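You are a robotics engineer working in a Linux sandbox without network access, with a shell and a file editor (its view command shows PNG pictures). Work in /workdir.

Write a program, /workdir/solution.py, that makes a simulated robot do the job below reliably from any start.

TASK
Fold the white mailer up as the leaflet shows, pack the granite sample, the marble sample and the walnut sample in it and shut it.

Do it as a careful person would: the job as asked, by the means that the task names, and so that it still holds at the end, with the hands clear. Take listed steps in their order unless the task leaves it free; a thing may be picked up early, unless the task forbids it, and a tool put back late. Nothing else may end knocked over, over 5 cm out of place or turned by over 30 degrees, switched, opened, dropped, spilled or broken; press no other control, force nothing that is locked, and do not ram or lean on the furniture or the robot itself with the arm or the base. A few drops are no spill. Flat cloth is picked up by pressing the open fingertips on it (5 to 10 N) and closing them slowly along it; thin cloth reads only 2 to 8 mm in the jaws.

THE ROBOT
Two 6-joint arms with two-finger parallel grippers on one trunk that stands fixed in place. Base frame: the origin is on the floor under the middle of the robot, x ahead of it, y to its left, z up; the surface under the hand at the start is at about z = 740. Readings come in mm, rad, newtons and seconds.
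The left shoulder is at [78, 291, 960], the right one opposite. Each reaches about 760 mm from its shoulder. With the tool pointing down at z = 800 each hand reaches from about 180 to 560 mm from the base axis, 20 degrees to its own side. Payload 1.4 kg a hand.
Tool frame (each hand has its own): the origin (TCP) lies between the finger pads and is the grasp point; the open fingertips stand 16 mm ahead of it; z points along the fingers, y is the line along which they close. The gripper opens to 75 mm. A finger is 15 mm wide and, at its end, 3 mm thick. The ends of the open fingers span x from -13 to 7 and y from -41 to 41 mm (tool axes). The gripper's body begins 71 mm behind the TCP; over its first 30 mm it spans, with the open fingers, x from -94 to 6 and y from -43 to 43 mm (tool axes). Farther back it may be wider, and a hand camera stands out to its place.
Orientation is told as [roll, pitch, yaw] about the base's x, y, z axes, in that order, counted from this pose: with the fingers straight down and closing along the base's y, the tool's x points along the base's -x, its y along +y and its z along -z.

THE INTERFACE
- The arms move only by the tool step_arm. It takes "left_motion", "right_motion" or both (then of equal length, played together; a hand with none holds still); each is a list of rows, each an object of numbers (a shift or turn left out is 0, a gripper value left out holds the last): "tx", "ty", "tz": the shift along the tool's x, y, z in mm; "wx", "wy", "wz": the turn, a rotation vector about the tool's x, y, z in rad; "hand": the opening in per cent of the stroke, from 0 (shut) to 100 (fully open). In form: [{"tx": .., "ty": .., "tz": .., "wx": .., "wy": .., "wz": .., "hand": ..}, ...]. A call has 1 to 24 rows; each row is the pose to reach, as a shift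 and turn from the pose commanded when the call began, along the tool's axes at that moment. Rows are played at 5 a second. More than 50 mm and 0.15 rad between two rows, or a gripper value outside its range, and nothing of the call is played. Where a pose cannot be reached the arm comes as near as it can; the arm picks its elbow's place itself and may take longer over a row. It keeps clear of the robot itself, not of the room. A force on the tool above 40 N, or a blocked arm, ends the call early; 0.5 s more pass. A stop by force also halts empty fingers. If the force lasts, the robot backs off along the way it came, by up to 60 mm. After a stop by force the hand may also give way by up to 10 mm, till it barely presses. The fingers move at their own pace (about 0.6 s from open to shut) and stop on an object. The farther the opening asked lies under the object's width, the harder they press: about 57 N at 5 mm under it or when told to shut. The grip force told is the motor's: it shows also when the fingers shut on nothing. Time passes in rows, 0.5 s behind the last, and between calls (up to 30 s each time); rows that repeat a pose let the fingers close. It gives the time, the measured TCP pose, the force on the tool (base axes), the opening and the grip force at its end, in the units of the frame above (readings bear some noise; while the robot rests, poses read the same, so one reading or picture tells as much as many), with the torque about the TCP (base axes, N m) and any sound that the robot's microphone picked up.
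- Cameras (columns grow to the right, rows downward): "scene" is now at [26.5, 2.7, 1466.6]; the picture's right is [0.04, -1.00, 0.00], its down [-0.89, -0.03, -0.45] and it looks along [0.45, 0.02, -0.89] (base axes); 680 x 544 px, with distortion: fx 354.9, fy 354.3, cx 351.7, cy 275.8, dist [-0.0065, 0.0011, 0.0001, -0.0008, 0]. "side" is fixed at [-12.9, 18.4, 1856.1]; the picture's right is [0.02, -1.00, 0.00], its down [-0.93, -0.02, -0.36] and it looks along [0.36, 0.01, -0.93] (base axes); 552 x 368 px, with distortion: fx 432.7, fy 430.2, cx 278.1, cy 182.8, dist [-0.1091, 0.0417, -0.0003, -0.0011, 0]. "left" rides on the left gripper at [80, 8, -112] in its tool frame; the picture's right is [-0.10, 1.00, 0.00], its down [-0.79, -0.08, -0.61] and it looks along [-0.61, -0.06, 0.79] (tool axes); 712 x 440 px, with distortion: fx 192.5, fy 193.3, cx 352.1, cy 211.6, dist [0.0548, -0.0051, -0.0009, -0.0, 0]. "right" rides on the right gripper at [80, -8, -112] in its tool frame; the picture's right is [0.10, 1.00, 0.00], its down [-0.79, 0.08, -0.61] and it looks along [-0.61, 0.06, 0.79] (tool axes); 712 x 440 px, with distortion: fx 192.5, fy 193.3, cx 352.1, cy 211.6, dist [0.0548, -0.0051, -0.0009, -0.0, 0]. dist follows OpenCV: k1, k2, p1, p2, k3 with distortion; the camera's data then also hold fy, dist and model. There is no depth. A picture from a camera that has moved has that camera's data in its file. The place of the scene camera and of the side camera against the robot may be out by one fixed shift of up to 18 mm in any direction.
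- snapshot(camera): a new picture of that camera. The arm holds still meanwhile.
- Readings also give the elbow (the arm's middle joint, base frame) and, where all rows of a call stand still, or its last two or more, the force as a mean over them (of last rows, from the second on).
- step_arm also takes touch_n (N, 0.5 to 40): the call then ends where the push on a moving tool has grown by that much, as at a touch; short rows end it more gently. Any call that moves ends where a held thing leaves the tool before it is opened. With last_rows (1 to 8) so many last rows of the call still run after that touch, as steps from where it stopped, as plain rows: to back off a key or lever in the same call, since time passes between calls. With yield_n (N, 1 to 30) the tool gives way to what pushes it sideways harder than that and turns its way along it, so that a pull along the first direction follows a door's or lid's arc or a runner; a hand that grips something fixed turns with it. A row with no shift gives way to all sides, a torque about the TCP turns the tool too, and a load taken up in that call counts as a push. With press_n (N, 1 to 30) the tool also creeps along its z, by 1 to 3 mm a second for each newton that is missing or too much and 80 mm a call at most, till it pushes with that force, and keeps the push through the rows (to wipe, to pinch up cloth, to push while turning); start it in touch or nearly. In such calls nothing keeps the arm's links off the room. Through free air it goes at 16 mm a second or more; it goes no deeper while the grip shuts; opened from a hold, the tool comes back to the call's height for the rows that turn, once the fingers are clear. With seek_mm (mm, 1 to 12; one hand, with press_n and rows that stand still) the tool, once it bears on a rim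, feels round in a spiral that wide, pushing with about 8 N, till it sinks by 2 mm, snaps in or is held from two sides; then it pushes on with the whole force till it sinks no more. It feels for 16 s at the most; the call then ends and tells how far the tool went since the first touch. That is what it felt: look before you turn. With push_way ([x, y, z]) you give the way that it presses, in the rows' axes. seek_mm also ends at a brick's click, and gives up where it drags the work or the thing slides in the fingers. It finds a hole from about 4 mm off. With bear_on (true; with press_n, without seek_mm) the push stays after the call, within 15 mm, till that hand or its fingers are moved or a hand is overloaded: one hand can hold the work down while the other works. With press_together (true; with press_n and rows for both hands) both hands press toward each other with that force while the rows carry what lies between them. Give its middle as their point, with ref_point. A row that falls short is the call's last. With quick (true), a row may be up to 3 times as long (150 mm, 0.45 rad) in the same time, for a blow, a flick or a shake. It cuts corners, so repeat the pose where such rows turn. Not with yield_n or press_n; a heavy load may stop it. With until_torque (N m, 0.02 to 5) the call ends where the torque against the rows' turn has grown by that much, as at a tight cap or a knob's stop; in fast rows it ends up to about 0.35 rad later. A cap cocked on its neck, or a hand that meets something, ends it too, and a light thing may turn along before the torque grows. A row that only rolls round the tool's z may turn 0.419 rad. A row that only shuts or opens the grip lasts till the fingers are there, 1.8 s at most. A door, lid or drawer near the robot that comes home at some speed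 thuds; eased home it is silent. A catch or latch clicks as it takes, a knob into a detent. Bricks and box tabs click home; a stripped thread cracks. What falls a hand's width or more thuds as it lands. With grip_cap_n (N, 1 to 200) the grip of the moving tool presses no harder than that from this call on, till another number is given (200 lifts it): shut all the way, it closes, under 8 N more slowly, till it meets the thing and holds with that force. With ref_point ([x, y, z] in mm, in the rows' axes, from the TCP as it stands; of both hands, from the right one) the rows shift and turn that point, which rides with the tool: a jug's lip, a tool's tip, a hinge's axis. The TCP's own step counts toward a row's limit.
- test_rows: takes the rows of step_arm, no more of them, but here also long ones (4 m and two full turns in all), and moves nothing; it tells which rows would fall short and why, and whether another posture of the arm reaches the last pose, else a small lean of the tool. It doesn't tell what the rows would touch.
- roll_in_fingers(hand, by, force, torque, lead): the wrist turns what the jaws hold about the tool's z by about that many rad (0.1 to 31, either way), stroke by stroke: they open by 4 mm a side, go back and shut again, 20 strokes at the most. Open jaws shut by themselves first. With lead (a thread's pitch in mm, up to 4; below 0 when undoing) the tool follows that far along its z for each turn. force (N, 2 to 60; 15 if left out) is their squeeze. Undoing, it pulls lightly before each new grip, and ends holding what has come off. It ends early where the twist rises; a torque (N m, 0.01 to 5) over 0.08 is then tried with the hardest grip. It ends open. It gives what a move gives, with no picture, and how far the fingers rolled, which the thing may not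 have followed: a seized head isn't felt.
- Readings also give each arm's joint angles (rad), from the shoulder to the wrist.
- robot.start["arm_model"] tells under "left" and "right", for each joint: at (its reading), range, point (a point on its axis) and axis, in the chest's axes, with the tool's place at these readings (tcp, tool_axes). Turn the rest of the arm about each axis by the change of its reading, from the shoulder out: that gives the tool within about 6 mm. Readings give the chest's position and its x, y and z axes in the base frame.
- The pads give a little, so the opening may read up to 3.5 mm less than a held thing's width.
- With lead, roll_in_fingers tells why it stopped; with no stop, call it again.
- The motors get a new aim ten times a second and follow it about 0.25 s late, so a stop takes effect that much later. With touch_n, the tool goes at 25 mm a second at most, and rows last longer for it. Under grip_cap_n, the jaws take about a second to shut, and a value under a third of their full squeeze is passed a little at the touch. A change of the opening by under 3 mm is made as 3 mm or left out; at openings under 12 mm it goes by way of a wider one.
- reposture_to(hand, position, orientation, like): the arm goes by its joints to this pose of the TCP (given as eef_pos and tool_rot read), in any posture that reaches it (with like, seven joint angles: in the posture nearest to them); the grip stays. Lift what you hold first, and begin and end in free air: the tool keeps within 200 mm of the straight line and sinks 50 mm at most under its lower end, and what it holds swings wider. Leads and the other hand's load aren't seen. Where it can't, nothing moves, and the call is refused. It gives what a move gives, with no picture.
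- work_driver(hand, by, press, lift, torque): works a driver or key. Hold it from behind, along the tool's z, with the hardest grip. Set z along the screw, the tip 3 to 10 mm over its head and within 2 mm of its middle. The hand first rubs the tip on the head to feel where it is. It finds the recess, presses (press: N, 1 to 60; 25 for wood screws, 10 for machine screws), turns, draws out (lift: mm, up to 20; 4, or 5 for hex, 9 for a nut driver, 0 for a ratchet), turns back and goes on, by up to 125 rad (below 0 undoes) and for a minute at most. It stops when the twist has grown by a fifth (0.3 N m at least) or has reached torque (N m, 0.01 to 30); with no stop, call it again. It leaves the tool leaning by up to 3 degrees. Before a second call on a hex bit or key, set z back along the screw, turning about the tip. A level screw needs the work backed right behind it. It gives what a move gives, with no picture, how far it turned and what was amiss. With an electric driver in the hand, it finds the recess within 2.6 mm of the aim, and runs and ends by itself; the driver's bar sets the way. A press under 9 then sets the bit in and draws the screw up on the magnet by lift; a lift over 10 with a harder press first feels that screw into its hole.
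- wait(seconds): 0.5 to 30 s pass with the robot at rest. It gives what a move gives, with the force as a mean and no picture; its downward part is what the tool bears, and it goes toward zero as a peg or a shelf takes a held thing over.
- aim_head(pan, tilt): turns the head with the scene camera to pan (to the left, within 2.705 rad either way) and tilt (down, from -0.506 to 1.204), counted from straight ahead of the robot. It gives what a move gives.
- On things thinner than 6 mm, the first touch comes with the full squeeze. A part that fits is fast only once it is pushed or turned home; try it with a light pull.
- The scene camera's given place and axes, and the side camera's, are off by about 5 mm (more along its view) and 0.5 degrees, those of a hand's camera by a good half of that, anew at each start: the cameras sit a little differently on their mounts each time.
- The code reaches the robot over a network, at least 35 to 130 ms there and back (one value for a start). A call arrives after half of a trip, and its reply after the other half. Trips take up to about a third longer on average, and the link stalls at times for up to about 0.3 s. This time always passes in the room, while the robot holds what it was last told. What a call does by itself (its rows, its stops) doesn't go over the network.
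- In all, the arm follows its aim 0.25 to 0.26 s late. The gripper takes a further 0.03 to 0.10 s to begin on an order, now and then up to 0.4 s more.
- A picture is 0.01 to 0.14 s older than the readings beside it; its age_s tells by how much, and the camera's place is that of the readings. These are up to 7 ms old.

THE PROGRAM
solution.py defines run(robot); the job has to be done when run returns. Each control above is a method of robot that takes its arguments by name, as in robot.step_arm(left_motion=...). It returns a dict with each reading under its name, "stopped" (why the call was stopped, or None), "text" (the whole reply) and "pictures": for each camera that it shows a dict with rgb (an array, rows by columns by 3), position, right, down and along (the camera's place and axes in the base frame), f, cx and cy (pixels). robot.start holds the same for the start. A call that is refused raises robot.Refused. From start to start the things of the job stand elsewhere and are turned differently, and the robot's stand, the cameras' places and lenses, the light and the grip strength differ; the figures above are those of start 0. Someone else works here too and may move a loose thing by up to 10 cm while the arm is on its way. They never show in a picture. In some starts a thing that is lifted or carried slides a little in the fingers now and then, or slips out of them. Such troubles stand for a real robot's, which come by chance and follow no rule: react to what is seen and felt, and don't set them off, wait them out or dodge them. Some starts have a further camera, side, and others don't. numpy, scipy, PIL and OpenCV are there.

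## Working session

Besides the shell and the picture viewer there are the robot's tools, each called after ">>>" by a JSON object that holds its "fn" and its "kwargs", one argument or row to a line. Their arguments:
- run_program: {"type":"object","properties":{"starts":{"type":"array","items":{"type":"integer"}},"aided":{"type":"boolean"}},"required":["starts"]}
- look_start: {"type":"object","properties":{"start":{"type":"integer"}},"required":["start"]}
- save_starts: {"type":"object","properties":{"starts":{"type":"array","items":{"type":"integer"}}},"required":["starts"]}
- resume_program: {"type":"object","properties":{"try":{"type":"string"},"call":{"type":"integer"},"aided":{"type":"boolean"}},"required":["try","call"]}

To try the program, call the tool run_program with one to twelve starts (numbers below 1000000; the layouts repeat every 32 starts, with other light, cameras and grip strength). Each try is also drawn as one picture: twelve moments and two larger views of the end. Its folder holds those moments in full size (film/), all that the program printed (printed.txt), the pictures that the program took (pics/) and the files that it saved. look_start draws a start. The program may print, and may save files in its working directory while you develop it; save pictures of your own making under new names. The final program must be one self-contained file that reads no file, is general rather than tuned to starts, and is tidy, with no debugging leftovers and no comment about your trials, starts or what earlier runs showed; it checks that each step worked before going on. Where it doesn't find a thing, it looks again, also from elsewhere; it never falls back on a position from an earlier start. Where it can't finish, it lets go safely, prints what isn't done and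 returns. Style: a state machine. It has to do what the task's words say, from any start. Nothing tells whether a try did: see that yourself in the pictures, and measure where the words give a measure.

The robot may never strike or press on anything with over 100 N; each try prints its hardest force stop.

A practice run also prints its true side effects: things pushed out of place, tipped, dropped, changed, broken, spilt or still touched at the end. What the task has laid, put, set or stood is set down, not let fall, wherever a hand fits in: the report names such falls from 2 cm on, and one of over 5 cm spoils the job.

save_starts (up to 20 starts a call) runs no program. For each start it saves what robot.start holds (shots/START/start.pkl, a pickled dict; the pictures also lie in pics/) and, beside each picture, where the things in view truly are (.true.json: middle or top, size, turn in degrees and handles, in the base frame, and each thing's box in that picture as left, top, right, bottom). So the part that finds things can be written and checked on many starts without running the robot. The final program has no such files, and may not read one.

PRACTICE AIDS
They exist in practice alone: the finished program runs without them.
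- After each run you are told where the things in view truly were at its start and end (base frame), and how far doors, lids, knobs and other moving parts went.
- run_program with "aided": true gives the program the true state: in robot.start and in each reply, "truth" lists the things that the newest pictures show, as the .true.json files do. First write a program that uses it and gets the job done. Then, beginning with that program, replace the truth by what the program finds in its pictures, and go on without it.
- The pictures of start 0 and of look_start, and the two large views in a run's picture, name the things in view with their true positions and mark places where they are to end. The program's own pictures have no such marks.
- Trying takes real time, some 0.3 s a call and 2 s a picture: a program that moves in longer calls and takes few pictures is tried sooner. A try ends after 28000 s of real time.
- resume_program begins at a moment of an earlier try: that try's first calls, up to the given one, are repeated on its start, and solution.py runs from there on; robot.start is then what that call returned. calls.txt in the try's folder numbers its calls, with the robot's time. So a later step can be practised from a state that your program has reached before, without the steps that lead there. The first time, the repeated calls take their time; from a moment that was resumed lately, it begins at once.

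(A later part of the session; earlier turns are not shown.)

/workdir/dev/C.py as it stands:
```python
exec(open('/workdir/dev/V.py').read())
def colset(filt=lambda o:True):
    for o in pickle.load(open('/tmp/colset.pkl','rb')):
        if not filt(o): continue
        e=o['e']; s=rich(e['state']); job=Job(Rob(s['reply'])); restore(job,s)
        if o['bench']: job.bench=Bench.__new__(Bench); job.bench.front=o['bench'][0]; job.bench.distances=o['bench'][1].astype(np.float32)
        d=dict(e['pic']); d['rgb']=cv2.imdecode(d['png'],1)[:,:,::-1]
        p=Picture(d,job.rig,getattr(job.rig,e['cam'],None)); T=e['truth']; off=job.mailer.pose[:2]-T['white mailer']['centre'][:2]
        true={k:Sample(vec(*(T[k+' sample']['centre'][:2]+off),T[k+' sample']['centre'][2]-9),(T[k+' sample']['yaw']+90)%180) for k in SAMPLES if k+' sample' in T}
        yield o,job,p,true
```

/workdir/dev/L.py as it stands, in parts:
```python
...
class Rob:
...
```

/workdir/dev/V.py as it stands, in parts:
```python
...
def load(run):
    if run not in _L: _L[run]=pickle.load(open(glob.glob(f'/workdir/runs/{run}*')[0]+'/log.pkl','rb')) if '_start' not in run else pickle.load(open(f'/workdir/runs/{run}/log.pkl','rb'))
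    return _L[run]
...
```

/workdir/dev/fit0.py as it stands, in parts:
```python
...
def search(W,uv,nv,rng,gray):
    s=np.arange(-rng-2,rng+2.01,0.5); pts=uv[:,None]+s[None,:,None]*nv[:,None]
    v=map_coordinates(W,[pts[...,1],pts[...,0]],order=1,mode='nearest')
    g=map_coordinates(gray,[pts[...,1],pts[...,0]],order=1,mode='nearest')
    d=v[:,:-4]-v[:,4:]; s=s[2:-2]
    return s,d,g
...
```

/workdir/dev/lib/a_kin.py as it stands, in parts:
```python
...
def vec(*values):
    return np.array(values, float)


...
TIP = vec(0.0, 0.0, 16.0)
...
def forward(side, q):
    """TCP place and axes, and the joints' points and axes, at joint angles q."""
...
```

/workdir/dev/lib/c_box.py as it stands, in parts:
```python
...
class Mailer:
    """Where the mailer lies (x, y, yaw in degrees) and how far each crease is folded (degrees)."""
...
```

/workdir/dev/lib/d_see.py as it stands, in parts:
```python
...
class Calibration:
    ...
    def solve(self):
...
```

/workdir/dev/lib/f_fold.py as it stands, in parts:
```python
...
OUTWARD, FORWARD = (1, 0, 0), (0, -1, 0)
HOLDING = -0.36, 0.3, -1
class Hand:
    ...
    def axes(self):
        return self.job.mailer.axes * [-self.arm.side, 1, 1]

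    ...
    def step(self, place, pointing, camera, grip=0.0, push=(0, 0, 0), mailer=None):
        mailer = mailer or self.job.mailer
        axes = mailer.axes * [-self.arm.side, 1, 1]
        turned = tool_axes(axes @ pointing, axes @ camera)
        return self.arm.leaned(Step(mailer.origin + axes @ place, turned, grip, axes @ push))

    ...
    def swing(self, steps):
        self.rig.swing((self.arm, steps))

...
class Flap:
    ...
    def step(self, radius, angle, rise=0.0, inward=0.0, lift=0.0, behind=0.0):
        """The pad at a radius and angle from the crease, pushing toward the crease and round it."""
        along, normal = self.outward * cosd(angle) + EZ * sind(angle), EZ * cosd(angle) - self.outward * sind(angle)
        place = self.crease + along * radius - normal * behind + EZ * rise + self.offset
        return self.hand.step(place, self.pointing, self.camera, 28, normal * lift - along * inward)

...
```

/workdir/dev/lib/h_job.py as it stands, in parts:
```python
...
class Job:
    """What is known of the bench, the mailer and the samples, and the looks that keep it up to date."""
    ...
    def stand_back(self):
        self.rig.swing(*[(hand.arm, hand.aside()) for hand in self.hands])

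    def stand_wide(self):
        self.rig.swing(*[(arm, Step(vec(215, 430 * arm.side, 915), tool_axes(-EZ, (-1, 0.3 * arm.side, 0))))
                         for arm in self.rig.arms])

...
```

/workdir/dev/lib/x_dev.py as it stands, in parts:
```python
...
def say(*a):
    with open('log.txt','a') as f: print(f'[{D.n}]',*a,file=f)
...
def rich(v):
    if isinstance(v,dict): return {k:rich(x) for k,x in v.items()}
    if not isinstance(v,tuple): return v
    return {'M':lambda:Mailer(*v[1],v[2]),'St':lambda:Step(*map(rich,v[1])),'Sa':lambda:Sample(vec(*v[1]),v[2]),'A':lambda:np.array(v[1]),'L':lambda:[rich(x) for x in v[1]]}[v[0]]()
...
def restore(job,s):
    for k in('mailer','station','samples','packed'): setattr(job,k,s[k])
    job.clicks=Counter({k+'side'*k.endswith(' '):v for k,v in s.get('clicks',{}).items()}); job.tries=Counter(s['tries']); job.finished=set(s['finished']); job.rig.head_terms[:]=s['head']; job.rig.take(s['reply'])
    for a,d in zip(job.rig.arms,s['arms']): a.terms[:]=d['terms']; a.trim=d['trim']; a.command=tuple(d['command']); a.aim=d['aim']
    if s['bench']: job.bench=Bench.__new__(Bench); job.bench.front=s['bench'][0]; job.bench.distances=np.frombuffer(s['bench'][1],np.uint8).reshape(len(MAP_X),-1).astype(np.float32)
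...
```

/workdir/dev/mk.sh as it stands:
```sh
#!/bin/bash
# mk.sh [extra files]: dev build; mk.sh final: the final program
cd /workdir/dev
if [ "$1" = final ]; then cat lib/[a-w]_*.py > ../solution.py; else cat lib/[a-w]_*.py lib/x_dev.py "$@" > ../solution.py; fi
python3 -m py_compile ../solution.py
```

>>> {"fn": "run_program", "kwargs": {
  "starts": [25,31,57],
  "aided": true
}}

```text
start 25: the program ran to its end; ended at 872 s after 532 calls; force stops 0; side effects: none; picture: runs/096_start25/film.png
truly, at the start (base frame, mm): white mailer middle [369.0, 41.0, 741.0], turned -105.0 degrees; granite sample middle [371.0, 354.0, 749.0], turned 86.0 degrees; white mailer inside top [373.0, 40.0, 743.0], turned -105.0 degrees; marble sample middle [577.0, 325.0, 749.0], turned -94.0 degrees; walnut sample middle [488.0, -237.0, 749.0], turned 144.0 degrees; white mailer right outer wall middle [333.0, -94.0, 741.0], turned to 0.0 degrees (shut 90.0, open 0.0); white mailer left wall top middle [415.0, 210.0, 741.0], turned to 0.0 degrees (shut 90.0, open 0.0); white mailer left front ear middle [315.0, 193.0, 741.0], turned to -0.0 degrees (shut 90.0, open 0.0); white mailer left outer wall middle [406.0, 177.0, 741.0], turned to 0.0 degrees (shut 90.0, open 0.0); white mailer right wall top middle [324.0, -128.0, 741.0], turned to 0.0 degrees (shut 90.0, open 0.0); white mailer left inner wall middle [423.0, 243.0, 741.0], turned to 0.0 degrees (shut 90.0, open 0.0); white mailer right front ear middle [247.0, -63.0, 741.0], turned to -0.0 degrees (shut 90.0, open 0.0); white mailer right inner wall middle [315.0, -161.0, 741.0], turned to 0.0 degrees (shut 90.0, open 0.0); white mailer right back ear middle [424.0, -110.0, 741.0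], turned to 0.0 degrees (shut 90.0, open 0.0); white mailer front wall middle [280.0, 65.0, 741.0], turned to 0.0 degrees (shut 90.0, open 0.0); white mailer left back ear middle [492.0, 145.0, 741.0], turned to 0.0 degrees (shut 90.0, open 0.0)
truly, at the end (base frame, mm): white mailer middle [371.0, -11.0, 741.0], turned -91.0 degrees; granite sample middle [371.0, 354.0, 749.0], turned 86.0 degrees; white mailer inside top [375.0, -11.0, 743.0], turned -91.0 degrees; marble sample middle [577.0, 325.0, 749.0], turned -94.0 degrees; walnut sample middle [482.0, -369.0, 749.0], turned 137.0 degrees; white mailer left wall top middle [372.0, 94.0, 805.0], turned to 88.5 degrees (shut 90.0, open 0.0); white mailer left lid wing middle [436.0, 109.0, 865.0], turned to 0.0 degrees (shut 90.0, open 0.0); white mailer right wall top middle [370.0, -116.0, 805.0], turned to 89.3 degrees (shut 90.0, open 0.0); white mailer right lid wing middle [437.0, -132.0, 865.0], turned to -9.2 degrees (shut 90.0, open 0.0); white mailer left front ear middle [338.0, 95.0, 772.0], turned to 89.5 degrees (shut 90.0, open 0.0); white mailer right front ear middle [336.0, -115.0, 772.0], turned to 89.5 degrees (shut 90.0, open 0.0); white mailer left outer wall middle [372.0, 98.0, 773.0], turned to 89.6 degrees (shut 90.0, open 0.0); white mailer right outer wall middle [370.0, -119.0, 773.0], turned to 89.6 degrees (shut 90.0, open 0.0); white mailer left inner wall middle [372.0, 91.0, 774.0], turned to 90.9 degrees (shut 90.0, open 0.0); white mailer right inner wall middle [370.0, -112.0, 774.0], turned to 90.0 degrees (shut 90.0, open 0.0); white mailer left back ear middle [407.0, 94.0, 772.0], turned to 89.5 degrees (shut 90.0, open 0.0)
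truly, parts that move: white mailer right outer wall turns from 90 (shut) to 0 (open) degrees: 0 at the start, 0 to 90.4 on the way, 89.6 at the end; white mailer left wall top turns from 90 (shut) to 0 (open) degrees: 0 at the start, -0.4 to 99.2 on the way, 88.5 at the end; white mailer left front ear turns from 90 (shut) to 0 (open) degrees: -0 at the start, -75.9 to 157.8 on the way, 89.5 at the end; white mailer left outer wall turns from 90 (shut) to 0 (open) degrees: 0 at the start, -0.1 to 90.5 on the way, 89.6 at the end; white mailer right wall top turns from 90 (shut) to 0 (open) degrees: 0 at the start, -0.1 to 99.1 on the way, 89.3 at the end; white mailer left inner wall turns from 90 (shut) to 0 (open) degrees: 0 at the start, -0.3 to 109.2 on the way, 90.9 at the end; white mailer right front ear turns from 90 (shut) to 0 (open) degrees: -0 at the start, -75.9 to 156.7 on the way, 89.5 at the end; white mailer right inner wall turns from 90 (shut) to 0 (open) degrees: 0 at the start, -0.1 to 107 on the way, 90 at the end
end pack granite {}

start 31: the program ran to its end; ended at 1232 s after 816 calls; force stops 0; side effects: none; picture: runs/096_start31/film.png
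truly, at the start (base frame, mm): white mailer middle [445.0, -143.0, 741.0], turned 11.0 degrees; granite sample middle [218.0, 290.0, 749.0], turned -11.0 degrees; white mailer inside top [445.0, -139.0, 743.0], turned 11.0 degrees; marble sample middle [407.0, 291.0, 749.0], turned -123.0 degrees; walnut sample middle [356.0, -466.0, 749.0], turned -179.0 degrees; white mailer left lid wing middle [292.0, 16.0, 741.0], turned to 0.0 degrees (shut 90.0, open 0.0); white mailer left back ear middle [298.0, -79.0, 741.0], turned to 0.0 degrees (shut 90.0, open 0.0); white mailer lid middle [410.0, 38.0, 741.0], turned to -0.0 degrees (shut 90.0, open 0.0); white mailer tuck flap middle [393.0, 124.0, 741.0], turned to -0.0 degrees (shut 90.0, open 0.0); white mailer left front ear middle [333.0, -259.0, 741.0], turned to -0.0 degrees (shut 90.0, open 0.0); white mailer left outer wall middle [308.0, -170.0, 741.0], turned to 0.0 degrees (shut 90.0, open 0.0); white mailer left wall top middle [274.0, -177.0, 741.0], turned to 0.0 degrees (shut 90.0, open 0.0); white mailer left inner wall middle [240.0, -183.0, 741.0], turned to 0.0 degrees (shut 90.0, open 0.0); white mailer back wall middle [427.0, -52.0, 741.0], turned to -0.0 degrees (shut 90.0, open 0.0); white mailer front wall middle [463.0, -234.0, 741.0], turned to 0.0 degrees (shut 90.0, open 0.0); white mailer right lid wing middle [528.0, 62.0, 741.0], turned to 0.0 degrees (shut 90.0, open 0.0)
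truly, at the end (base frame, mm): white mailer middle [385.0, -58.0, 741.0], turned -93.0 degrees; granite sample middle [218.0, 290.0, 749.0], turned -11.0 degrees; white mailer inside top [389.0, -58.0, 743.0], turned -93.0 degrees; marble sample middle [407.0, 291.0, 749.0], turned -123.0 degrees; walnut sample middle [356.0, -466.0, 749.0], turned -179.0 degrees; white mailer right lid wing middle [443.0, -182.0, 865.0], turned to -4.0 degrees (shut 90.0, open 0.0); white mailer right wall top middle [379.0, -163.0, 805.0], turned to 87.8 degrees (shut 90.0, open 0.0); white mailer left wall top middle [390.0, 47.0, 805.0], turned to 88.5 degrees (shut 90.0, open 0.0); white mailer left lid wing middle [454.0, 59.0, 865.0], turned to 1.3 degrees (shut 90.0, open 0.0); white mailer left front ear middle [356.0, 49.0, 772.0], turned to 89.5 degrees (shut 90.0, open 0.0); white mailer right outer wall middle [379.0, -167.0, 773.0], turned to 89.6 degrees (shut 90.0, open 0.0); white mailer right front ear middle [345.0, -161.0, 772.0], turned to 89.8 degrees (shut 90.0, open 0.0); white mailer left outer wall middle [391.0, 50.0, 773.0], turned to 89.6 degrees (shut 90.0, open 0.0); white mailer right inner wall middle [379.0, -159.0, 774.0], turned to 91.5 degrees (shut 90.0, open 0.0); white mailer left inner wall middle [390.0, 43.0, 774.0], turned to 90.9 degrees (shut 90.0, open 0.0); white mailer right back ear middle [414.0, -165.0, 772.0], turned to 89.7 degrees (shut 90.0, open 0.0)
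truly, parts that move: white mailer left lid wing turns from 90 (shut) to 0 (open) degrees: 0 at the start, 0 to 1.5 on the way, 1.3 at the end; white mailer left back ear turns from 90 (shut) to 0 (open) degrees: 0 at the start, -52.7 to 159.9 on the way, 89.5 at the end; white mailer lid turns from 90 (shut) to 0 (open) degrees: -0 at the start, -7.6 to 5.9 on the way, -0.6 at the end; white mailer tuck flap turns from 90 (shut) to 0 (open) degrees: -0 at the start, -0 to 0.1 on the way, 0.1 at the end; white mailer left front ear turns from 90 (shut) to 0 (open) degrees: -0 at the start, -73.7 to 157.2 on the way, 89.5 at the end; white mailer left outer wall turns from 90 (shut) to 0 (open) degrees: 0 at the start, -0.1 to 90.4 on the way, 89.6 at the end; white mailer left wall top turns from 90 (shut) to 0 (open) degrees: 0 at the start, 0 to 99.2 on the way, 88.5 at the end; white mailer left inner wall turns from 90 (shut) to 0 (open) degrees: 0 at the start, 0 to 110 on the way, 90.9 at the end
left side: a move ended early: out of reach
left side: a move ended early: out of reach
left side: a move ended early: out of reach
end pack granite {'bring mailer': 1, 'right ears': 1, 'square walls': 3, 'left side': 3}

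start 57: the program ran to its end; ended at 938 s after 616 calls; force stops 1, the hardest at 40 N; side effects: none; picture: runs/096_start57/film.png
truly, at the start (base frame, mm): white mailer middle [369.0, 41.0, 741.0], turned -105.0 degrees; granite sample middle [371.0, 354.0, 749.0], turned 86.0 degrees; white mailer inside top [373.0, 40.0, 743.0], turned -105.0 degrees; marble sample middle [577.0, 325.0, 749.0], turned -94.0 degrees; walnut sample middle [488.0, -237.0, 749.0], turned 144.0 degrees; white mailer left front ear middle [315.0, 193.0, 741.0], turned to -0.0 degrees (shut 90.0, open 0.0); white mailer left outer wall middle [406.0, 177.0, 741.0], turned to 0.0 degrees (shut 90.0, open 0.0); white mailer left wall top middle [415.0, 210.0, 741.0], turned to 0.0 degrees (shut 90.0, open 0.0); white mailer left inner wall middle [423.0, 243.0, 741.0], turned to 0.0 degrees (shut 90.0, open 0.0); white mailer right front ear middle [247.0, -63.0, 741.0], turned to -0.0 degrees (shut 90.0, open 0.0); white mailer front wall middle [280.0, 65.0, 741.0], turned to 0.0 degrees (shut 90.0, open 0.0); white mailer right outer wall middle [333.0, -94.0, 741.0], turned to 0.0 degrees (shut 90.0, open 0.0); white mailer right wall top middle [324.0, -128.0, 741.0], turned to 0.0 degrees (shut 90.0, open 0.0); white mailer left back ear middle [492.0, 145.0, 741.0], turned to 0.0 degrees (shut 90.0, open 0.0); white mailer right inner wall middle [315.0, -161.0, 741.0], turned to 0.0 degrees (shut 90.0, open 0.0); white mailer right back ear middle [424.0, -110.0, 741.0], turned to 0.0 degrees (shut 90.0, open 0.0)
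truly, at the end (base frame, mm): white mailer middle [369.0, -8.0, 741.0], turned -94.0 degrees; granite sample middle [371.0, 354.0, 749.0], turned 86.0 degrees; white mailer inside top [373.0, -8.0, 743.0], turned -94.0 degrees; marble sample middle [577.0, 325.0, 749.0], turned -94.0 degrees; walnut sample middle [483.0, -376.0, 749.0], turned 127.0 degrees; white mailer right lid wing middle [429.0, -132.0, 865.0], turned to -11.6 degrees (shut 90.0, open 0.0); white mailer left wall top middle [377.0, 97.0, 804.0], turned to 92.9 degrees (shut 90.0, open 0.0); white mailer left lid wing middle [441.0, 108.0, 865.0], turned to 1.4 degrees (shut 90.0, open 0.0); white mailer right wall top middle [362.0, -113.0, 804.0], turned to 92.9 degrees (shut 90.0, open 0.0); white mailer left front ear middle [342.0, 99.0, 772.0], turned to 89.5 degrees (shut 90.0, open 0.0); white mailer left outer wall middle [377.0, 100.0, 773.0], turned to 89.6 degrees (shut 90.0, open 0.0); white mailer left inner wall middle [376.0, 93.0, 773.0], turned to 86.4 degrees (shut 90.0, open 0.0); white mailer right outer wall middle [362.0, -116.0, 773.0], turned to 89.6 degrees (shut 90.0, open 0.0); white mailer right front ear middle [328.0, -110.0, 772.0], turned to 89.5 degrees (shut 90.0, open 0.0); white mailer right inner wall middle [362.0, -109.0, 773.0], turned to 86.4 degrees (shut 90.0, open 0.0); white mailer left back ear middle [411.0, 95.0, 772.0], turned to 89.5 degrees (shut 90.0, open 0.0)
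truly, parts that move: white mailer left front ear turns from 90 (shut) to 0 (open) degrees: -0 at the start, -74.1 to 157.3 on the way, 89.5 at the end; white mailer left outer wall turns from 90 (shut) to 0 (open) degrees: 0 at the start, -0.1 to 90.5 on the way, 89.6 at the end; white mailer left wall top turns from 90 (shut) to 0 (open) degrees: 0 at the start, 0 to 99.3 on the way, 92.9 at the end; white mailer left inner wall turns from 90 (shut) to 0 (open) degrees: 0 at the start, -1.4 to 108.7 on the way, 86.4 at the end; white mailer right front ear turns from 90 (shut) to 0 (open) degrees: -0 at the start, -74.1 to 156.5 on the way, 89.5 at the end; white mailer front wall turns from 90 (shut) to 0 (open) degrees: 0 at the start, 0 to 159.7 on the way, 89.4 at the end; white mailer right outer wall turns from 90 (shut) to 0 (open) degrees: 0 at the start, 0 to 90.4 on the way, 89.6 at the end; white mailer right wall top turns from 90 (shut) to 0 (open) degrees: 0 at the start, 0 to 99.4 on the way, 92.9 at the end
left side: a move ended early: out of reach
end pack granite {'square walls': 1, 'left side': 1}
```

```bash
cd /workdir/runs; for s in 25 31 57; do echo "== $s"; awk '/>>> square walls/{p=1} p' 096_start$s/log.txt | cut -c1-330 | head -60; done
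```

```text
== 25
[297] >>> square walls  t=562 real=543
[316]    MARGIN square_walls:1338 21
[336]    = [379.4  -8.8 -90.1]/[375. -11. -90.] front=90/84 back=87/79 lfe=96/93 lbe=95/93 rfe=95/92 rbe=98/94 rw=31/28 
[336] >>> left side  t=618 real=588
[389]    MARGIN roll_side:1455 18
[390]    ! step_arm ['stopped in row 1 (left hand): the held thing left the tool; the commanded pose is now the measured one']
[391]    MARGIN hover:1054 3
[393]    MARGIN hover:1054 3
[395]    MARGIN hover:1054 12
[397]    MARGIN lock_side:1429 6
[399]    MARGIN lock_side:1430 3
[400]    ! step_arm ['stopped in row 5 (left hand): the held thing left the tool; the commanded pose is now the measured one']
[401]    MARGIN lock_side:1431 15
[403]    MARGIN lock_side:1431 12
[405]    MARGIN lock_side:1431 12
[407]    MARGIN lock_side:1433 18
[410]    ! step_arm ['heard: click, click']
[430]    track 3 share 0.89 moved 3.5 [376.6  -7.7 -90.2]
[430]    = [376.6  -7.7 -90.2]/[372. -10. -90.] front=90/90 back=89/87 rfe=97/92 rbe=99/94 rw=28/28 
[430] >>> flatten wing  t=739 real=721
[457]    = [377.   -9.6 -90.2]/[372. -10. -90.] front=90/90 back=89/88 rfe=98/92 rbe=101/94 rw=-11/-9 
[457] >>> right side  t=777 real=756
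[500]    ! step_arm ['stopped in row 5 (right hand): the held thing left the tool; the commanded pose is now the measured one']
[510]    ! step_arm ['heard: click, click']
[532]    track 3 share 0.90 moved 3.4 [375.  -11.3 -90.5]
[532]    = [375.  -11.3 -90.5]/[371. -11. -91.] front=90/90 back=91/88 rw=-8/-9 
[532] END STOP
[532] STOPPED at pack granite t=871 real=856
== 31
[298] >>> square walls  t=574 real=558
[314]    MARGIN square_walls:1338 18
[332]    = [380.1 -55.3 -89.8]/[387. -56. -90.] front=87/81 back=87/80 lfe=95/92 lbe=94/94 rbe=95/93 rw=31/28 
[332] >>> left side  t=627 real=601
[368]    MARGIN roll_side:1455 15
[369]    ! step_arm ['right hand out of reach, approached as far as the arm can: row 5 (row 5: the arm would meet the other arm; short by 9.0 mm and 0.035 rad)']
[370]    MARGIN hover:1054 0
[370]    TROUBLE <run_path>.Trouble: a move ended early: out of reach ['roll_side 1456', 'hover 1054', 'move 1018']
[397]    track 3 share 0.87 moved 12.8 [374.4 -52.5 -92.1]
[397]    = [374.4 -52.5 -92.1]/[381. -53. -92.] front=86/87 back=87/88 lo=39/40 lt=35/45 li=33/22 rbe=94/93 rw=31/28 
[397] >>> square walls 1 t=702 real=692
[415]    MARGIN square_walls:1338 21
[434]    = [374.7 -52.3 -92.2]/[381. -53. -92.] front=88/85 back=88/88 lo=40/40 lt=40/49 li=34/24 rbe=96/93 rw=32/28 
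[434] >>> left side 1 t=761 real=743
[456]    MARGIN roll_side:1455 21
[457]    ! step_arm ['right hand out of reach, approached as far as the arm can: row 6 (row 6: the arm would meet the other arm; short by 3.0 mm and 0.0 rad)']
[458]    MARGIN hover:1054 0
[458]    TROUBLE <run_path>.Trouble: a move ended early: out of reach ['roll_side 1456', 'hover 1054', 'move 1018']
[485]    track 3 share 0.87 moved 19.6 [369.6 -41.3 -95.9]
[485]    = [369.6 -41.3 -95.9]/[376. -41. -96.] front=87/88 back=87/89 lo=39/40 lt=42/46 li=28/22 rbe=96/93 rw=30/28 
[485] >>> place mailer  t=812 real=802
[497]    track 3 share 0.90 moved 3.5 [385.3 -59.2 -90. ]
[497]    = [385.3 -59.2 -90. ]/[392. -59. -90.] front=92/87 back=87/88 tuck=3/0 lo=40/40 lt=43/46 li=28/22 rbe=95/93 rw=31/28 
[497] >>> right ears 1 t=839 real=822
[528]    = [384.5 -59.1 -89.8]/[392. -59. -90.] front=77/92 back=84/87 lo=40/40 lt=47/49 li=28/24 rfe=94/97 rbe=94/93 rw=31/29 rt=-3/0 
[528] >>> square walls 2 t=879 real=861
[545]    MARGIN square_walls:1338 21
[567]    = [385.9 -59.4 -90. ]/[392. -59. -90.] front=87/77 back=89/85 lo=40/40 lt=47/49 li=27/24 rfe=94/97 rbe=96/93 rw=31/29 ri=3/0 
[567] >>> left side 2 t=932 real=905
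[584]    MARGIN roll_side:1455 18
[585]    ! step_arm ['right hand out of reach, approached as far as the arm can: row 5 (row 5: the arm would meet the other arm; short by 9.0 mm and 0.035 rad)']
[586]    MARGIN hover:1054 3
[586]    TROUBLE <run_path>.Trouble: a move ended early: out of reach ['roll_side 1456', 'hover 1054', 'move 1018']
[613]    track 3 share 0.85 moved 14.7 [380.8 -55.5 -93.5]
[613]    = [380.8 -55.5 -93.5]/[387. -55. -93.] front=85/86 back=89/90 lo=38/39 lt=39/46 li=32/22 rfe=92/96 rbe=96/93 rw=31/29 rt=-3/0 
[613] >>> square walls 3 t=981 real=962
[646]    = [380.8 -54.6 -93.4]/[387. -55. -93.] front=87/85 back=89/89 tuck=4/0 lo=39/39 lt=42/49 li=32/24 rfe=93/96 rbe=96/93 rw=33/29 rt=-4/0 ri=3/0 
[646] >>> left side 3 t=1035 real=1009
[665]    MARGIN roll_side:1455 21
[667]    MARGIN hover:1054 15
[669]    MARGIN lock_side:1429 6
[671]    MARGIN lock_side:1430 3
[673]    MARGIN lock_side:1430 6
[675]    MARGIN lock_side:1430 9
[676]    ! step_arm ['stopped in row 5 (left hand): the held thing left the tool; the commanded pose is now the measured one']
[677]    MARGIN lock_side:1431 21
[679]    MARGIN lock_side:1431 21
[681]    MARGIN lock_side:1431 21
[686]    ! step_arm ['heard: click, click']
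[708]    = [380.3 -57.5 -93.5]/[387. -57. -93.] front=88/87 back=89/89 tuck=4/0 lw=4/1 rfe=91/96 rbe=96/92 rw=32/29 rt=-4/0 ri=4/-0 
[708] >>> flatten wing  t=1103 real=1082
[735]    = [381.1 -58.2 -93.5]/[387. -57. -93.] front=88/88 back=88/88 rfe=89/96 rbe=95/92 rw=-4/-4 rt=-4/0 ri=4/-0 
[735] >>> right side  t=1139 real=1122
[782]    ! step_arm ['stopped in row 5 (right hand): the held thing left the tool; the commanded pose is now the measured one']
[792]    ! step_arm ['heard: click, click']
[816]    track 3 share 0.88 moved 5.2 [377.6 -60.1 -93. ]
[816]    = [377.6 -60.1 -93. ]/[385. -58. -93.] front=89/88 back=90/88 rw=-3/-4 
[816] END STOP
[816] STOPPED at pack granite t=1232 real=1234
== 57
[297] >>> square walls  t=547 real=539
[314]    MARGIN square_walls:1338 21
[334]    = [377.7 -11.1 -90.7]/[375. -13. -91.] front=87/84 back=88/80 lfe=95/92 lbe=97/94 rfe=94/92 rbe=99/93 rw=28/27 
[334] >>> left side  t=600 real=584
[372]    MARGIN roll_side:1455 18
[373]    ! step_arm ['right hand out of reach, approached as far as the arm can: row 5 (row 5: the arm would meet the other arm; short by 5.0 mm and 0.017 rad)']
[374]    MARGIN hover:1054 0
[374]    TROUBLE <run_path>.Trouble: a move ended early: out of reach ['roll_side 1456', 'hover 1054', 'move 1018']
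[378]    MARGIN withdraw:2095 21
[380]    MARGIN withdraw:2095 21
[400]    track 3 share 0.84 moved 15.5 [373.7  -2.6 -93.4]
[400]    = [373.7  -2.6 -93.4]/[370.  -4. -93.] front=86/87 back=87/88 lo=39/39 lt=40/45 li=29/21 rfe=95/92 rbe=96/93 rw=27/27 
[400] >>> square walls 1 t=677 real=674
[441]    = [373.8  -2.5 -93.3]/[371.  -4. -93.] front=87/87 back=87/87 lo=38/40 lt=45/50 li=32/24 rfe=95/92 rbe=95/93 rw=27/27 
[441] >>> left side 1 t=737 real=730
[462]    MARGIN roll_side:1455 21
[464]    MARGIN hover:1054 15
[466]    MARGIN lock_side:1429 6
[468]    MARGIN lock_side:1430 3
[470]    MARGIN lock_side:1430 3
[472]    MARGIN lock_side:1430 3
[473]    ! step_arm ['stopped in row 5 (left hand): the held thing left the tool; the commanded pose is now the measured one']
[474]    MARGIN lock_side:1431 15
[476]    MARGIN lock_side:1431 15
[478]    MARGIN lock_side:1431 15
[483]    ! step_arm ['heard: click, click']
[501]    = [374.1  -1.9 -94. ]/[371.  -4. -94.] front=87/88 back=87/88 li=90/86 rfe=95/92 rbe=95/93 rw=27/27 
[501] >>> flatten wing  t=804 real=795
[530]    = [375.2  -3.2 -94. ]/[372.  -5. -94.] front=87/88 back=87/88 li=90/86 rfe=95/92 rbe=96/93 rw=-13/-12 
[530] >>> right side  t=841 real=831
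[578]    ! step_arm ['stopped in row 5 (right hand): the held thing left the tool; the commanded pose is now the measured one']
[588]    ! step_arm ['stopped in row 3 (left hand): the force on the tool passed its limit at 40 N (the readings are from after the stop); the commanded pose is now the measured one']
[592]    ! step_arm ['heard: click, click']
[616]    track 3 share 0.84 moved 3.8 [371.5  -2.8 -93.6]
[616]    = [371.5  -2.8 -93.6]/[369.  -8. -94.] front=89/88 back=89/88 li=90/86 rw=-12/-12 ri=90/86 
[616] END STOP
[616] STOPPED at pack granite t=937 real=936
```

```bash
cd /workdir/dev; cat t_find2.py; cat L.py; cat V.py | head -60; sed -n 80,140p off.py
```

```text
exec(open('/workdir/dev/C.py').read())
trip=[]; count=Counter(); R=Counter(); rooms=[]; half=int(sys.argv[1])
for o,job,p,true in colset(lambda o:o['name']=='find samples' and int(o['run'][9:])%2==half):
    if not job.bench: continue
    trip=([] if o['cam']=='scene' else trip)+[p]
    if len(trip)==3 and count[o['run']]<3:
        count[o['run']]+=1
        for k in SAMPLES:
            if k not in true or true[k].p[2]>741: continue
            t=true[k]; rooms.append((float(job.bench.room(t.p)),t.p[0]-job.bench.front,t.p[0],abs(t.p[1])))
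            s=search_sample(trip,job.mailer,job.bench,k,.1,[])
            r='missed' if s is None else 'ok' if np.linalg.norm(s.p-t.p)<25 else 'WRONG'; R[k,r]+=1
            if r!='ok': print(o['run'],o['n'],'first' if count[o['run']]==1 else '',k,r,t.p[:2],s.p[:2] if s else '')
print(dict(R),np.min(rooms,0),np.max(rooms,0))
# load the library for offline work
import glob,pickle,time,json,sys
for f in sorted(glob.glob('/workdir/dev/lib/[a-w]_*.py')): exec(compile(open(f).read(),f,'exec'))
np.set_printoptions(precision=2,suppress=True,linewidth=170)
class Rob:
    def __init__(s,st): s.start=st
def pic_of(rig,e):
    d=dict(e['pic']); d['rgb']=cv2.imdecode(d['png'],1)[:,:,::-1]; rig.take(e['read'])
    return Picture(d,rig,getattr(rig,e['cam'],None))
def draw(p,m,sc=2,reach=1.5):
    im=cv2.resize(p.rgb[:,:,::-1],None,fx=sc,fy=sc,interpolation=cv2.INTER_CUBIC); e=Edges(p,m); o,f=e.measure(reach)
    for uv,ok,r in zip(e.pixels,f,e.ridge): cv2.circle(im,tuple(((uv+.5)*sc-.5).round().astype(int).tolist()),1,((255,120,0) if r else (0,200,0)) if ok else (0,0,255),-1)
    return im
def sheet(ims,cols,name='a'):
    h=max(i.shape[0] for i in ims); w=max(i.shape[1] for i in ims)
    ims=[cv2.copyMakeBorder(i,0,h-i.shape[0],0,w-i.shape[1],0) for i in ims]; cols=min(cols,len(ims))
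    while len(ims)%cols: ims.append(ims[0]*0)
    cv2.imwrite(f'/workdir/view/{name}.png',np.vstack([np.hstack(ims[i:i+cols]) for i in range(0,len(ims),cols)]))
def start(s): return pickle.load(open(f'/workdir/shots/{s}/start.pkl','rb'))
def start_truth(s):
    T=json.load(open(glob.glob(f'/workdir/shots/{s}/pics/*scene.true.json')[0])); T=T if isinstance(T,list) else T.get('things',T)
    return {t['name']:t for t in T}
TN={'front wall':'front','back wall':'back','lid':'lid','tuck flap':'tuck'}
for e in('left ','right '): TN.update({e+'front ear':e+'front ear',e+'back ear':e+'back ear',e+'outer wall':e+'outer',e+'wall top':e+'top',e+'inner wall':e+'inner',e+'lid wing':e+'wing'})
def short(n): return ''.join(w[0] for w in n.split()) if ' ' in n else n
# helpers for looking at dev logs
exec(open('/workdir/dev/L.py').read())
src=open('/workdir/dev/lib/x_dev.py').read(); exec(src[src.index('def plain'):src.index('def _picture')])
np.set_printoptions(precision=1,suppress=True,linewidth=200)
_L={}
def load(run):
    if run not in _L: _L[run]=pickle.load(open(glob.glob(f'/workdir/runs/{run}*')[0]+'/log.pkl','rb')) if '_start' not in run else pickle.load(open(f'/workdir/runs/{run}/log.pkl','rb'))
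    return _L[run]
def job_at(run,n):
    """job, picture, truth of picture call n"""
    L=load(run); e=next(e for e in L['pics'] if e['n']>=n); s=rich(e['state']); job=Job(Rob(s['reply'])); restore(job,s)
    k=[k for k in L['saves'] if k<=e['n']]
    b=rich(L['saves'][max(k)][1])['bench'] if k else None
    if b: restore(job,s|dict(bench=b))
    d=dict(e['pic']); d['rgb']=cv2.imdecode(d['png'],1)[:,:,::-1]
    return job,Picture(d,job.rig,getattr(job.rig,e['cam'],None)),e['truth']
def trace(run,a,b,arms='lr',base=False):
    L=load(run)
    for t in L['trace']:
        if a<=t[1][0]<=b:
            n,k,r,aims=rich(t); job=job_at(run,max([e['n'] for e in L['pics'] if e['n']<=n] or [n]))[0]; job.rig.take(r); out=f'{n}'
            nxt=[rich(u)[3] for u in L['trace'] if u[1][0]>n][:1] or [aims]
            for h,(aim,trim) in zip(job.hands,nxt[0]):
                if h.arm.name[0] in arms:
                    A,o=(np.eye(3),vec(0,0,740)) if base else (h.axes,job.mailer.origin)
                    out+=f' {h.arm.name[0]} aim{(aim.p-o)@A} at{(h.arm.pose().p-o)@A} F{(h.arm.force@A).round().astype(int)} g{h.arm.gap:.0f}'
            print(out)
def crop(p,im,centre,w,h,sc):
    c=(p.project(centre)*sc).astype(int); im=cv2.copyMakeBorder(im,h,h,w,w,0); return im[c[1]+h//2:c[1]+h//2+h,c[0]+w//2:c[0]+w//2+w]
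def view(run,ns,w=400,h=300,sc=2,cols=3,edges=True,at=(0,20,40)):
    ims=[]
    for n in ns:
        job,p,T=job_at(run,n); s=sc*(1 if p.arm else 1.6)
        im=draw(p,job.mailer,s) if edges else cv2.resize(p.rgb[:,:,::-1],None,fx=s,fy=s,interpolation=cv2.INTER_CUBIC)
        ims.append(crop(p,im,job.mailer.at(*at),w,h,s)); cv2.putText(ims[-1],str(n),(3,14),0,.5,(0,0,255))
    sheet(ims,cols)
    job.confirm=lambda *a:None; job.clicks=Counter(); job.rig.picture=lambda a=None:None
    def look(doubts,arms=None):
        for lo,hi in doubts: job.expect({k:20 if 'top' in k else 12 for k in lo})
    job.look=look; return f,job
FOLDS=['front wall','lift lid','back wall','left ears','right ears','square walls','left side','flatten wing','right side','tuck flap','left wing','right wing','shut lid']
def run_folds(x,y,yaw,clear=False):
    f,job=fake_job(x,y,yaw,clear); job.packed={k:vec(x,4,3) for k,x in zip(SAMPLES,SLOTS)}; job.stand_wide(); job.stand_back(); out={'start':f.report()}
    for name in FOLDS[:int(__import__("os").environ.get("NF",99))]:
        try: STATES[name].act(job,0); out[name]=f.report()
        except Trouble as t:
            import traceback; out[name]='FAIL '+str(t)+str([l.split(',')[1] for l in traceback.format_exc().split('\n') if 'f_fold' in l])
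            for a in job.rig.arms: a.resync()
            job.stand_back(); f.report()
    return f,out
if __name__=='__main__' and 'off.py' in sys.argv[0]:
    f,out=run_folds(*map(float,sys.argv[1:4]),len(sys.argv)>4)
    for k,v in out.items():
        if v: print(k,':',v)
    print('rows',f.rows,'calls',f.calls)
    if f.clear:
        L=f.job.mailer.local(np.vstack(f.low))
        for Y in range(-180,330,30):
            m=(L[:,1]>=Y)&(L[:,1]<Y+30)
            if m.any(): print(Y,int(L[m,0].min()),int(L[m,0].max()),end=' | ')
```

```bash
cd /workdir/dev; cat > /tmp/pr.py <<'EOF'
def begin(job,name):
    rig=job.rig; job.stand_wide()
    C=dict(A=(64,-19,HOLDING,OUTWARD),B=(60,-19,(-.55,.3,-1),OUTWARD),C=(60,-19,(-.55,.3,-1),(1,.4,0)),D=(60,-19,(-.55,.3,-1),(1,-.4,0)),
           E=(64,-19,HOLDING,(1,.4,0)),F=(64,-19,HOLDING,(1,-.4,0)),G=(56,-19,(-.7,.3,-1),OUTWARD),H=(60,-30,(-.55,.45,-1),OUTWARD),I=(60,0,(-.55,.15,-1),OUTWARD),
           J=(50,-15,HOLDING,OUTWARD),K=(50,-15,(-.55,.3,-1),OUTWARD))
    H=45
    for y in(-10,-55):
        job.mailer=Mailer(382,y,-90); job.station=job.mailer
        for w,h in((job.left,job.right),(job.right,job.left)):
            job.stand_back(); w.swing(w.step((92+60,-12,10+H),(0,.5,-1),FORWARD,36)); out=[]
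            for k,(X,Y,pt,cam) in C.items():
                h.swing(h.step((X,Y,7+H),pt,cam))
                a=w.arm; t=rig.robot.test_rows(**{a.name+'_motion':[dict(zip(('tx','ty','tz'),map(float,a.command[1].T@w.axes@vec(-d,0,0)))) for d in range(48,48+24*3,3)]})['text']
                m=re.search(r'row (\d+)[^;]*other arm',t); out.append(f"{k}={48+3*(int(m[1])-2)-60 if m else '>57'}")
            say(y,w.end,*out,t[:200])
    return None
EOF
./mk.sh /tmp/pr.py
cat > /tmp/offs.py <<'EOF'
exec(open('/workdir/dev/V.py').read())
import os
seen={}
for d in sorted(glob.glob('/workdir/runs/0[789]*_start*')):
    if not os.path.exists(d+'/log.pkl'): continue
    st=int(d.split('start')[1])
    if st in seen: continue
    L=pickle.load(open(d+'/log.pkl','rb')); ks=[k for k,v in L['saves'].items() if v[0]=='left side']
    if not ks: continue
    s=rich(L['saves'][ks[0]][1]); job=Job(Rob(s['reply'])); restore(job,s); r=[]
    for w,h in((job.left,job.right),(job.right,job.left)):
        tot=0
        for hand,step in((w,w.step((92,-12,10),(0,.5,-1),FORWARD,36)),(h,h.step((64,-19,7),HOLDING,OUTWARD))):
            p,R=forward(hand.arm.side,hand.arm.solve(step))[:2]; b=vec(-44,0,-100)
            tot+=((p+R@b)-(step.p+step.R@(b-TIP)))@hand.axes[:,0]
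        r.append(tot)
    seen[st]=r+[job.mailer.pose]
for st in sorted(seen,key=lambda s:seen[s][0]): print(st%32,st,np.round(seen[st][:2]),seen[st][2].round(),end=' | ')
EOF
python3 /tmp/offs.py
```

```text
18 50 [-16. -16.] [402. -16. -89.] | 18 114 [-16. -16.] [387. -11. -90.] | 2 98 [-16. -16.] [387.  -7. -87.] | 2 66 [-15. -15.] [391.  -7. -87.] | 2 34 [-15. -15.] [389.  -6. -87.] | 15 47 [-15. -15.] [384. -32. 270.] | 15 79 [-15. -15.] [386. -31. 270.] | 18 82 [-15. -15.] [393. -10. -86.] | 15 111 [-15. -15.] [384. -25. 270.] | 16 112 [-15. -14.] [384.  -9. -89.] | 16 48 [-14. -14.] [404. -11. -89.] | 16 80 [-14. -14.] [387.  -8. -89.] | 31 31 [-14. -14.] [380. -55. -90.] | 17 49 [-12. -12.] [385. -11. -90.] | 17 113 [-12. -12.] [383. -11. -90.] | 11 75 [-12. -13.] [386. -31. -90.] | 25 57 [-12. -12.] [378. -11. -91.] | 10 106 [-12. -12.] [381. -13. -86.] | 11 43 [-12. -12.] [389. -24. -91.] | 17 81 [-12. -11.] [382. -27. -90.] | 10 42 [-12. -11.] [390. -11. -87.] | 11 107 [-12. -12.] [385. -31. -90.] | 10 10 [-11. -11.] [385.  -9. -90.] | 25 25 [-11. -11.] [379.  -9. -90.] | 10 74 [-11. -10.] [385. -15. -89.] | 19 115 [-10. -10.] [375. -13. -90.] | 19 51 [-10. -10.] [377. -10. -90.] | 21 85 [-10.  -9.] [381.  -9. -90.] | 3 99 [-10. -10.] [386. -33. -91.] | 21 117 [-10. -10.] [382.  -9. -88.] | 21 53 [-10. -10.] [383.  -9. -89.] | 3 35 [-10.  -9.] [386. -30. -91.] | 19 83 [-10. -10.] [379.  -9. -90.] | 12 44 [-10. -10.] [405. -11. -90.] | 6 70 [-9. -9.] [385. -10. -90.] | 12 108 [ -9. -10.] [384.  -9. -90.] | 12 76 [-9. -9.] [402. -12. -90.] | 14 110 [-9. -9.] [382. -62. -89.] | 6 38 [-9. -9.] [385. -10. -89.] | 3 67 [-9. -8.] [387. -25. -90.] | 14 46 [-8. -8.] [381. -64. -88.] | 14 78 [-8. -8.] [377. -65. -89.] | 6 102 [-8. -8.] [385.  -9. -90.] | 8 104 [-7. -8.]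 [385. -10. -90.] | 8 72 [-7. -7.] [384. -12. -90.] | 5 37 [-6. -6.] [385. -14. -89.] | 8 40 [-6. -6.] [385. -10. -90.] | 13 45 [-6. -6.] [380.  -8. -91.] | 13 77 [-6. -6.] [390.  -7. -87.] | 13 109 [-5. -6.] [393.  -8. -88.] | 5 69 [-5. -5.] [387.  -4. -88.] | 5 101 [-5. -5.] [387.  -7. -89.] | 20 116 [-4. -4.] [384. -12. -90.] | 20 52 [-3. -3.] [393. -11. -90.] | 20 84 [-2. -3.] [385. -10. -89.] | 4 36 [-2. -2.] [383. -47. -87.] | 4 68 [-2. -1.] [384. -36. -89.] | 4 100 [-2. -1.] [381. -52. -89.] | 1 97 [-2. -2.] [385.  -8. 270.] | 1 33 [-2. -1.] [384.  -9. 271.] | 1 65 [-1. -1.] [388.  -9. 270.] | 0 32 [0. 0.] [378.  -8. -91.] | 0 128 [0. 0.] [378.  -8. -91.] | 0 64 [1. 0.] [378. -11. -92.] | 0 96 [2. 2.] [379. -11. -92.] | 9 105 [2. 2.] [384. -11. -90.] | 9 9 [3. 2.] [389.  -2. -88.] | 9 41 [3. 4.] [381. -11. -90.] | 9 73 [3. 4.] [387.  -9. -90.] | 7 39 [4. 4.] [383. -12. -90.] | 7 71 [4. 5.] [386. -12. -90.] | 7 103 [5. 5.] [385. -10. -89.] | 
```

>>> {"fn": "run_program", "kwargs": {
  "starts": [25],
  "aided": true
}}

```text
start 25: the program ran to its end; ended at 115 s after 98 calls; force stops 0; side effects: none; picture: runs/097_start25/film.png
truly, at the start (base frame, mm): white mailer middle [369.0, 41.0, 741.0], turned -105.0 degrees; granite sample middle [371.0, 354.0, 749.0], turned 86.0 degrees; white mailer inside top [373.0, 40.0, 743.0], turned -105.0 degrees; marble sample middle [577.0, 325.0, 749.0], turned -94.0 degrees; walnut sample middle [488.0, -237.0, 749.0], turned 144.0 degrees; white mailer right outer wall middle [333.0, -94.0, 741.0], turned to 0.0 degrees (shut 90.0, open 0.0); white mailer left wall top middle [415.0, 210.0, 741.0], turned to 0.0 degrees (shut 90.0, open 0.0); white mailer left front ear middle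 [315.0, 193.0, 741.0], turned to -0.0 degrees (shut 90.0, open 0.0); white mailer left outer wall middle [406.0, 177.0, 741.0], turned to 0.0 degrees (shut 90.0, open 0.0); white mailer right wall top middle [324.0, -128.0, 741.0], turned to 0.0 degrees (shut 90.0, open 0.0); white mailer left inner wall middle [423.0, 243.0, 741.0], turned to 0.0 degrees (shut 90.0, open 0.0); white mailer right front ear middle [247.0, -63.0, 741.0], turned to -0.0 degrees (shut 90.0, open 0.0); white mailer right inner wall middle [315.0, -161.0, 741.0], turned to 0.0 degrees (shut 90.0, open 0.0); white mailer right back ear middle [424.0, -110.0, 741.0], turned to 0.0 degrees (shut 90.0, open 0.0); white mailer front wall middle [280.0, 65.0, 741.0], turned to 0.0 degrees (shut 90.0, open 0.0); white mailer left back ear middle [492.0, 145.0, 741.0], turned to 0.0 degrees (shut 90.0, open 0.0)
truly, at the end (base frame, mm): white mailer middle [369.0, 41.0, 741.0], turned -105.0 degrees; granite sample middle [371.0, 354.0, 749.0], turned 86.0 degrees; white mailer inside top [373.0, 40.0, 743.0], turned -105.0 degrees; marble sample middle [577.0, 325.0, 749.0], turned -94.0 degrees; walnut sample middle [488.0, -237.0, 749.0], turned 144.0 degrees; white mailer right inner wall middle [315.0, -161.0, 741.0], turned to 0.0 degrees (shut 90.0, open 0.0); white mailer back wall middle [459.0, 17.0, 741.0], turned to -0.0 degrees (shut 90.0, open 0.0); white mailer right wall top middle [324.0, -128.0, 741.0], turned to 0.0 degrees (shut 90.0, open 0.0); white mailer front wall middle [280.0, 65.0, 741.0], turned to 0.0 degrees (shut 90.0, open 0.0); white mailer right outer wall middle [333.0, -94.0, 741.0], turned to 0.0 degrees (shut 90.0, open 0.0); white mailer right back ear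 middle [424.0, -110.0, 741.0], turned to 0.0 degrees (shut 90.0, open 0.0); white mailer right front ear middle [247.0, -63.0, 741.0], turned to -0.0 degrees (shut 90.0, open 0.0); white mailer left outer wall middle [406.0, 177.0, 741.0], turned to 0.0 degrees (shut 90.0, open 0.0); white mailer lid middle [548.0, -6.0, 741.0], turned to -0.0 degrees (shut 90.0, open 0.0); white mailer left back ear middle [492.0, 145.0, 741.0], turned to 0.0 degrees (shut 90.0, open 0.0); white mailer right lid wing middle [518.0, -123.0, 741.0], turned to 0.0 degrees (shut 90.0, open 0.0)
truly, parts that move: white mailer right outer wall turns from 90 (shut) to 0 (open) degrees: 0 at the start, 0 to 0 on the way, 0 at the end; white mailer left wall top turns from 90 (shut) to 0 (open) degrees: 0 at the start, 0 to 0 on the way, 0 at the end; white mailer left front ear turns from 90 (shut) to 0 (open) degrees: -0 at the start, -0 to -0 on the way, -0 at the end; white mailer left outer wall turns from 90 (shut) to 0 (open) degrees: 0 at the start, 0 to 0 on the way, 0 at the end; white mailer right wall top turns from 90 (shut) to 0 (open) degrees: 0 at the start, 0 to 0 on the way, 0 at the end; white mailer left inner wall turns from 90 (shut) to 0 (open) degrees: 0 at the start, 0 to 0 on the way, 0 at the end; white mailer right front ear turns from 90 (shut) to 0 (open) degrees: -0 at the start, -0 to -0 on the way, -0 at the end; white mailer right inner wall turns from 90 (shut) to 0 (open) degrees: 0 at the start, 0 to 0 on the way, 0 at the end
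end None {}
```

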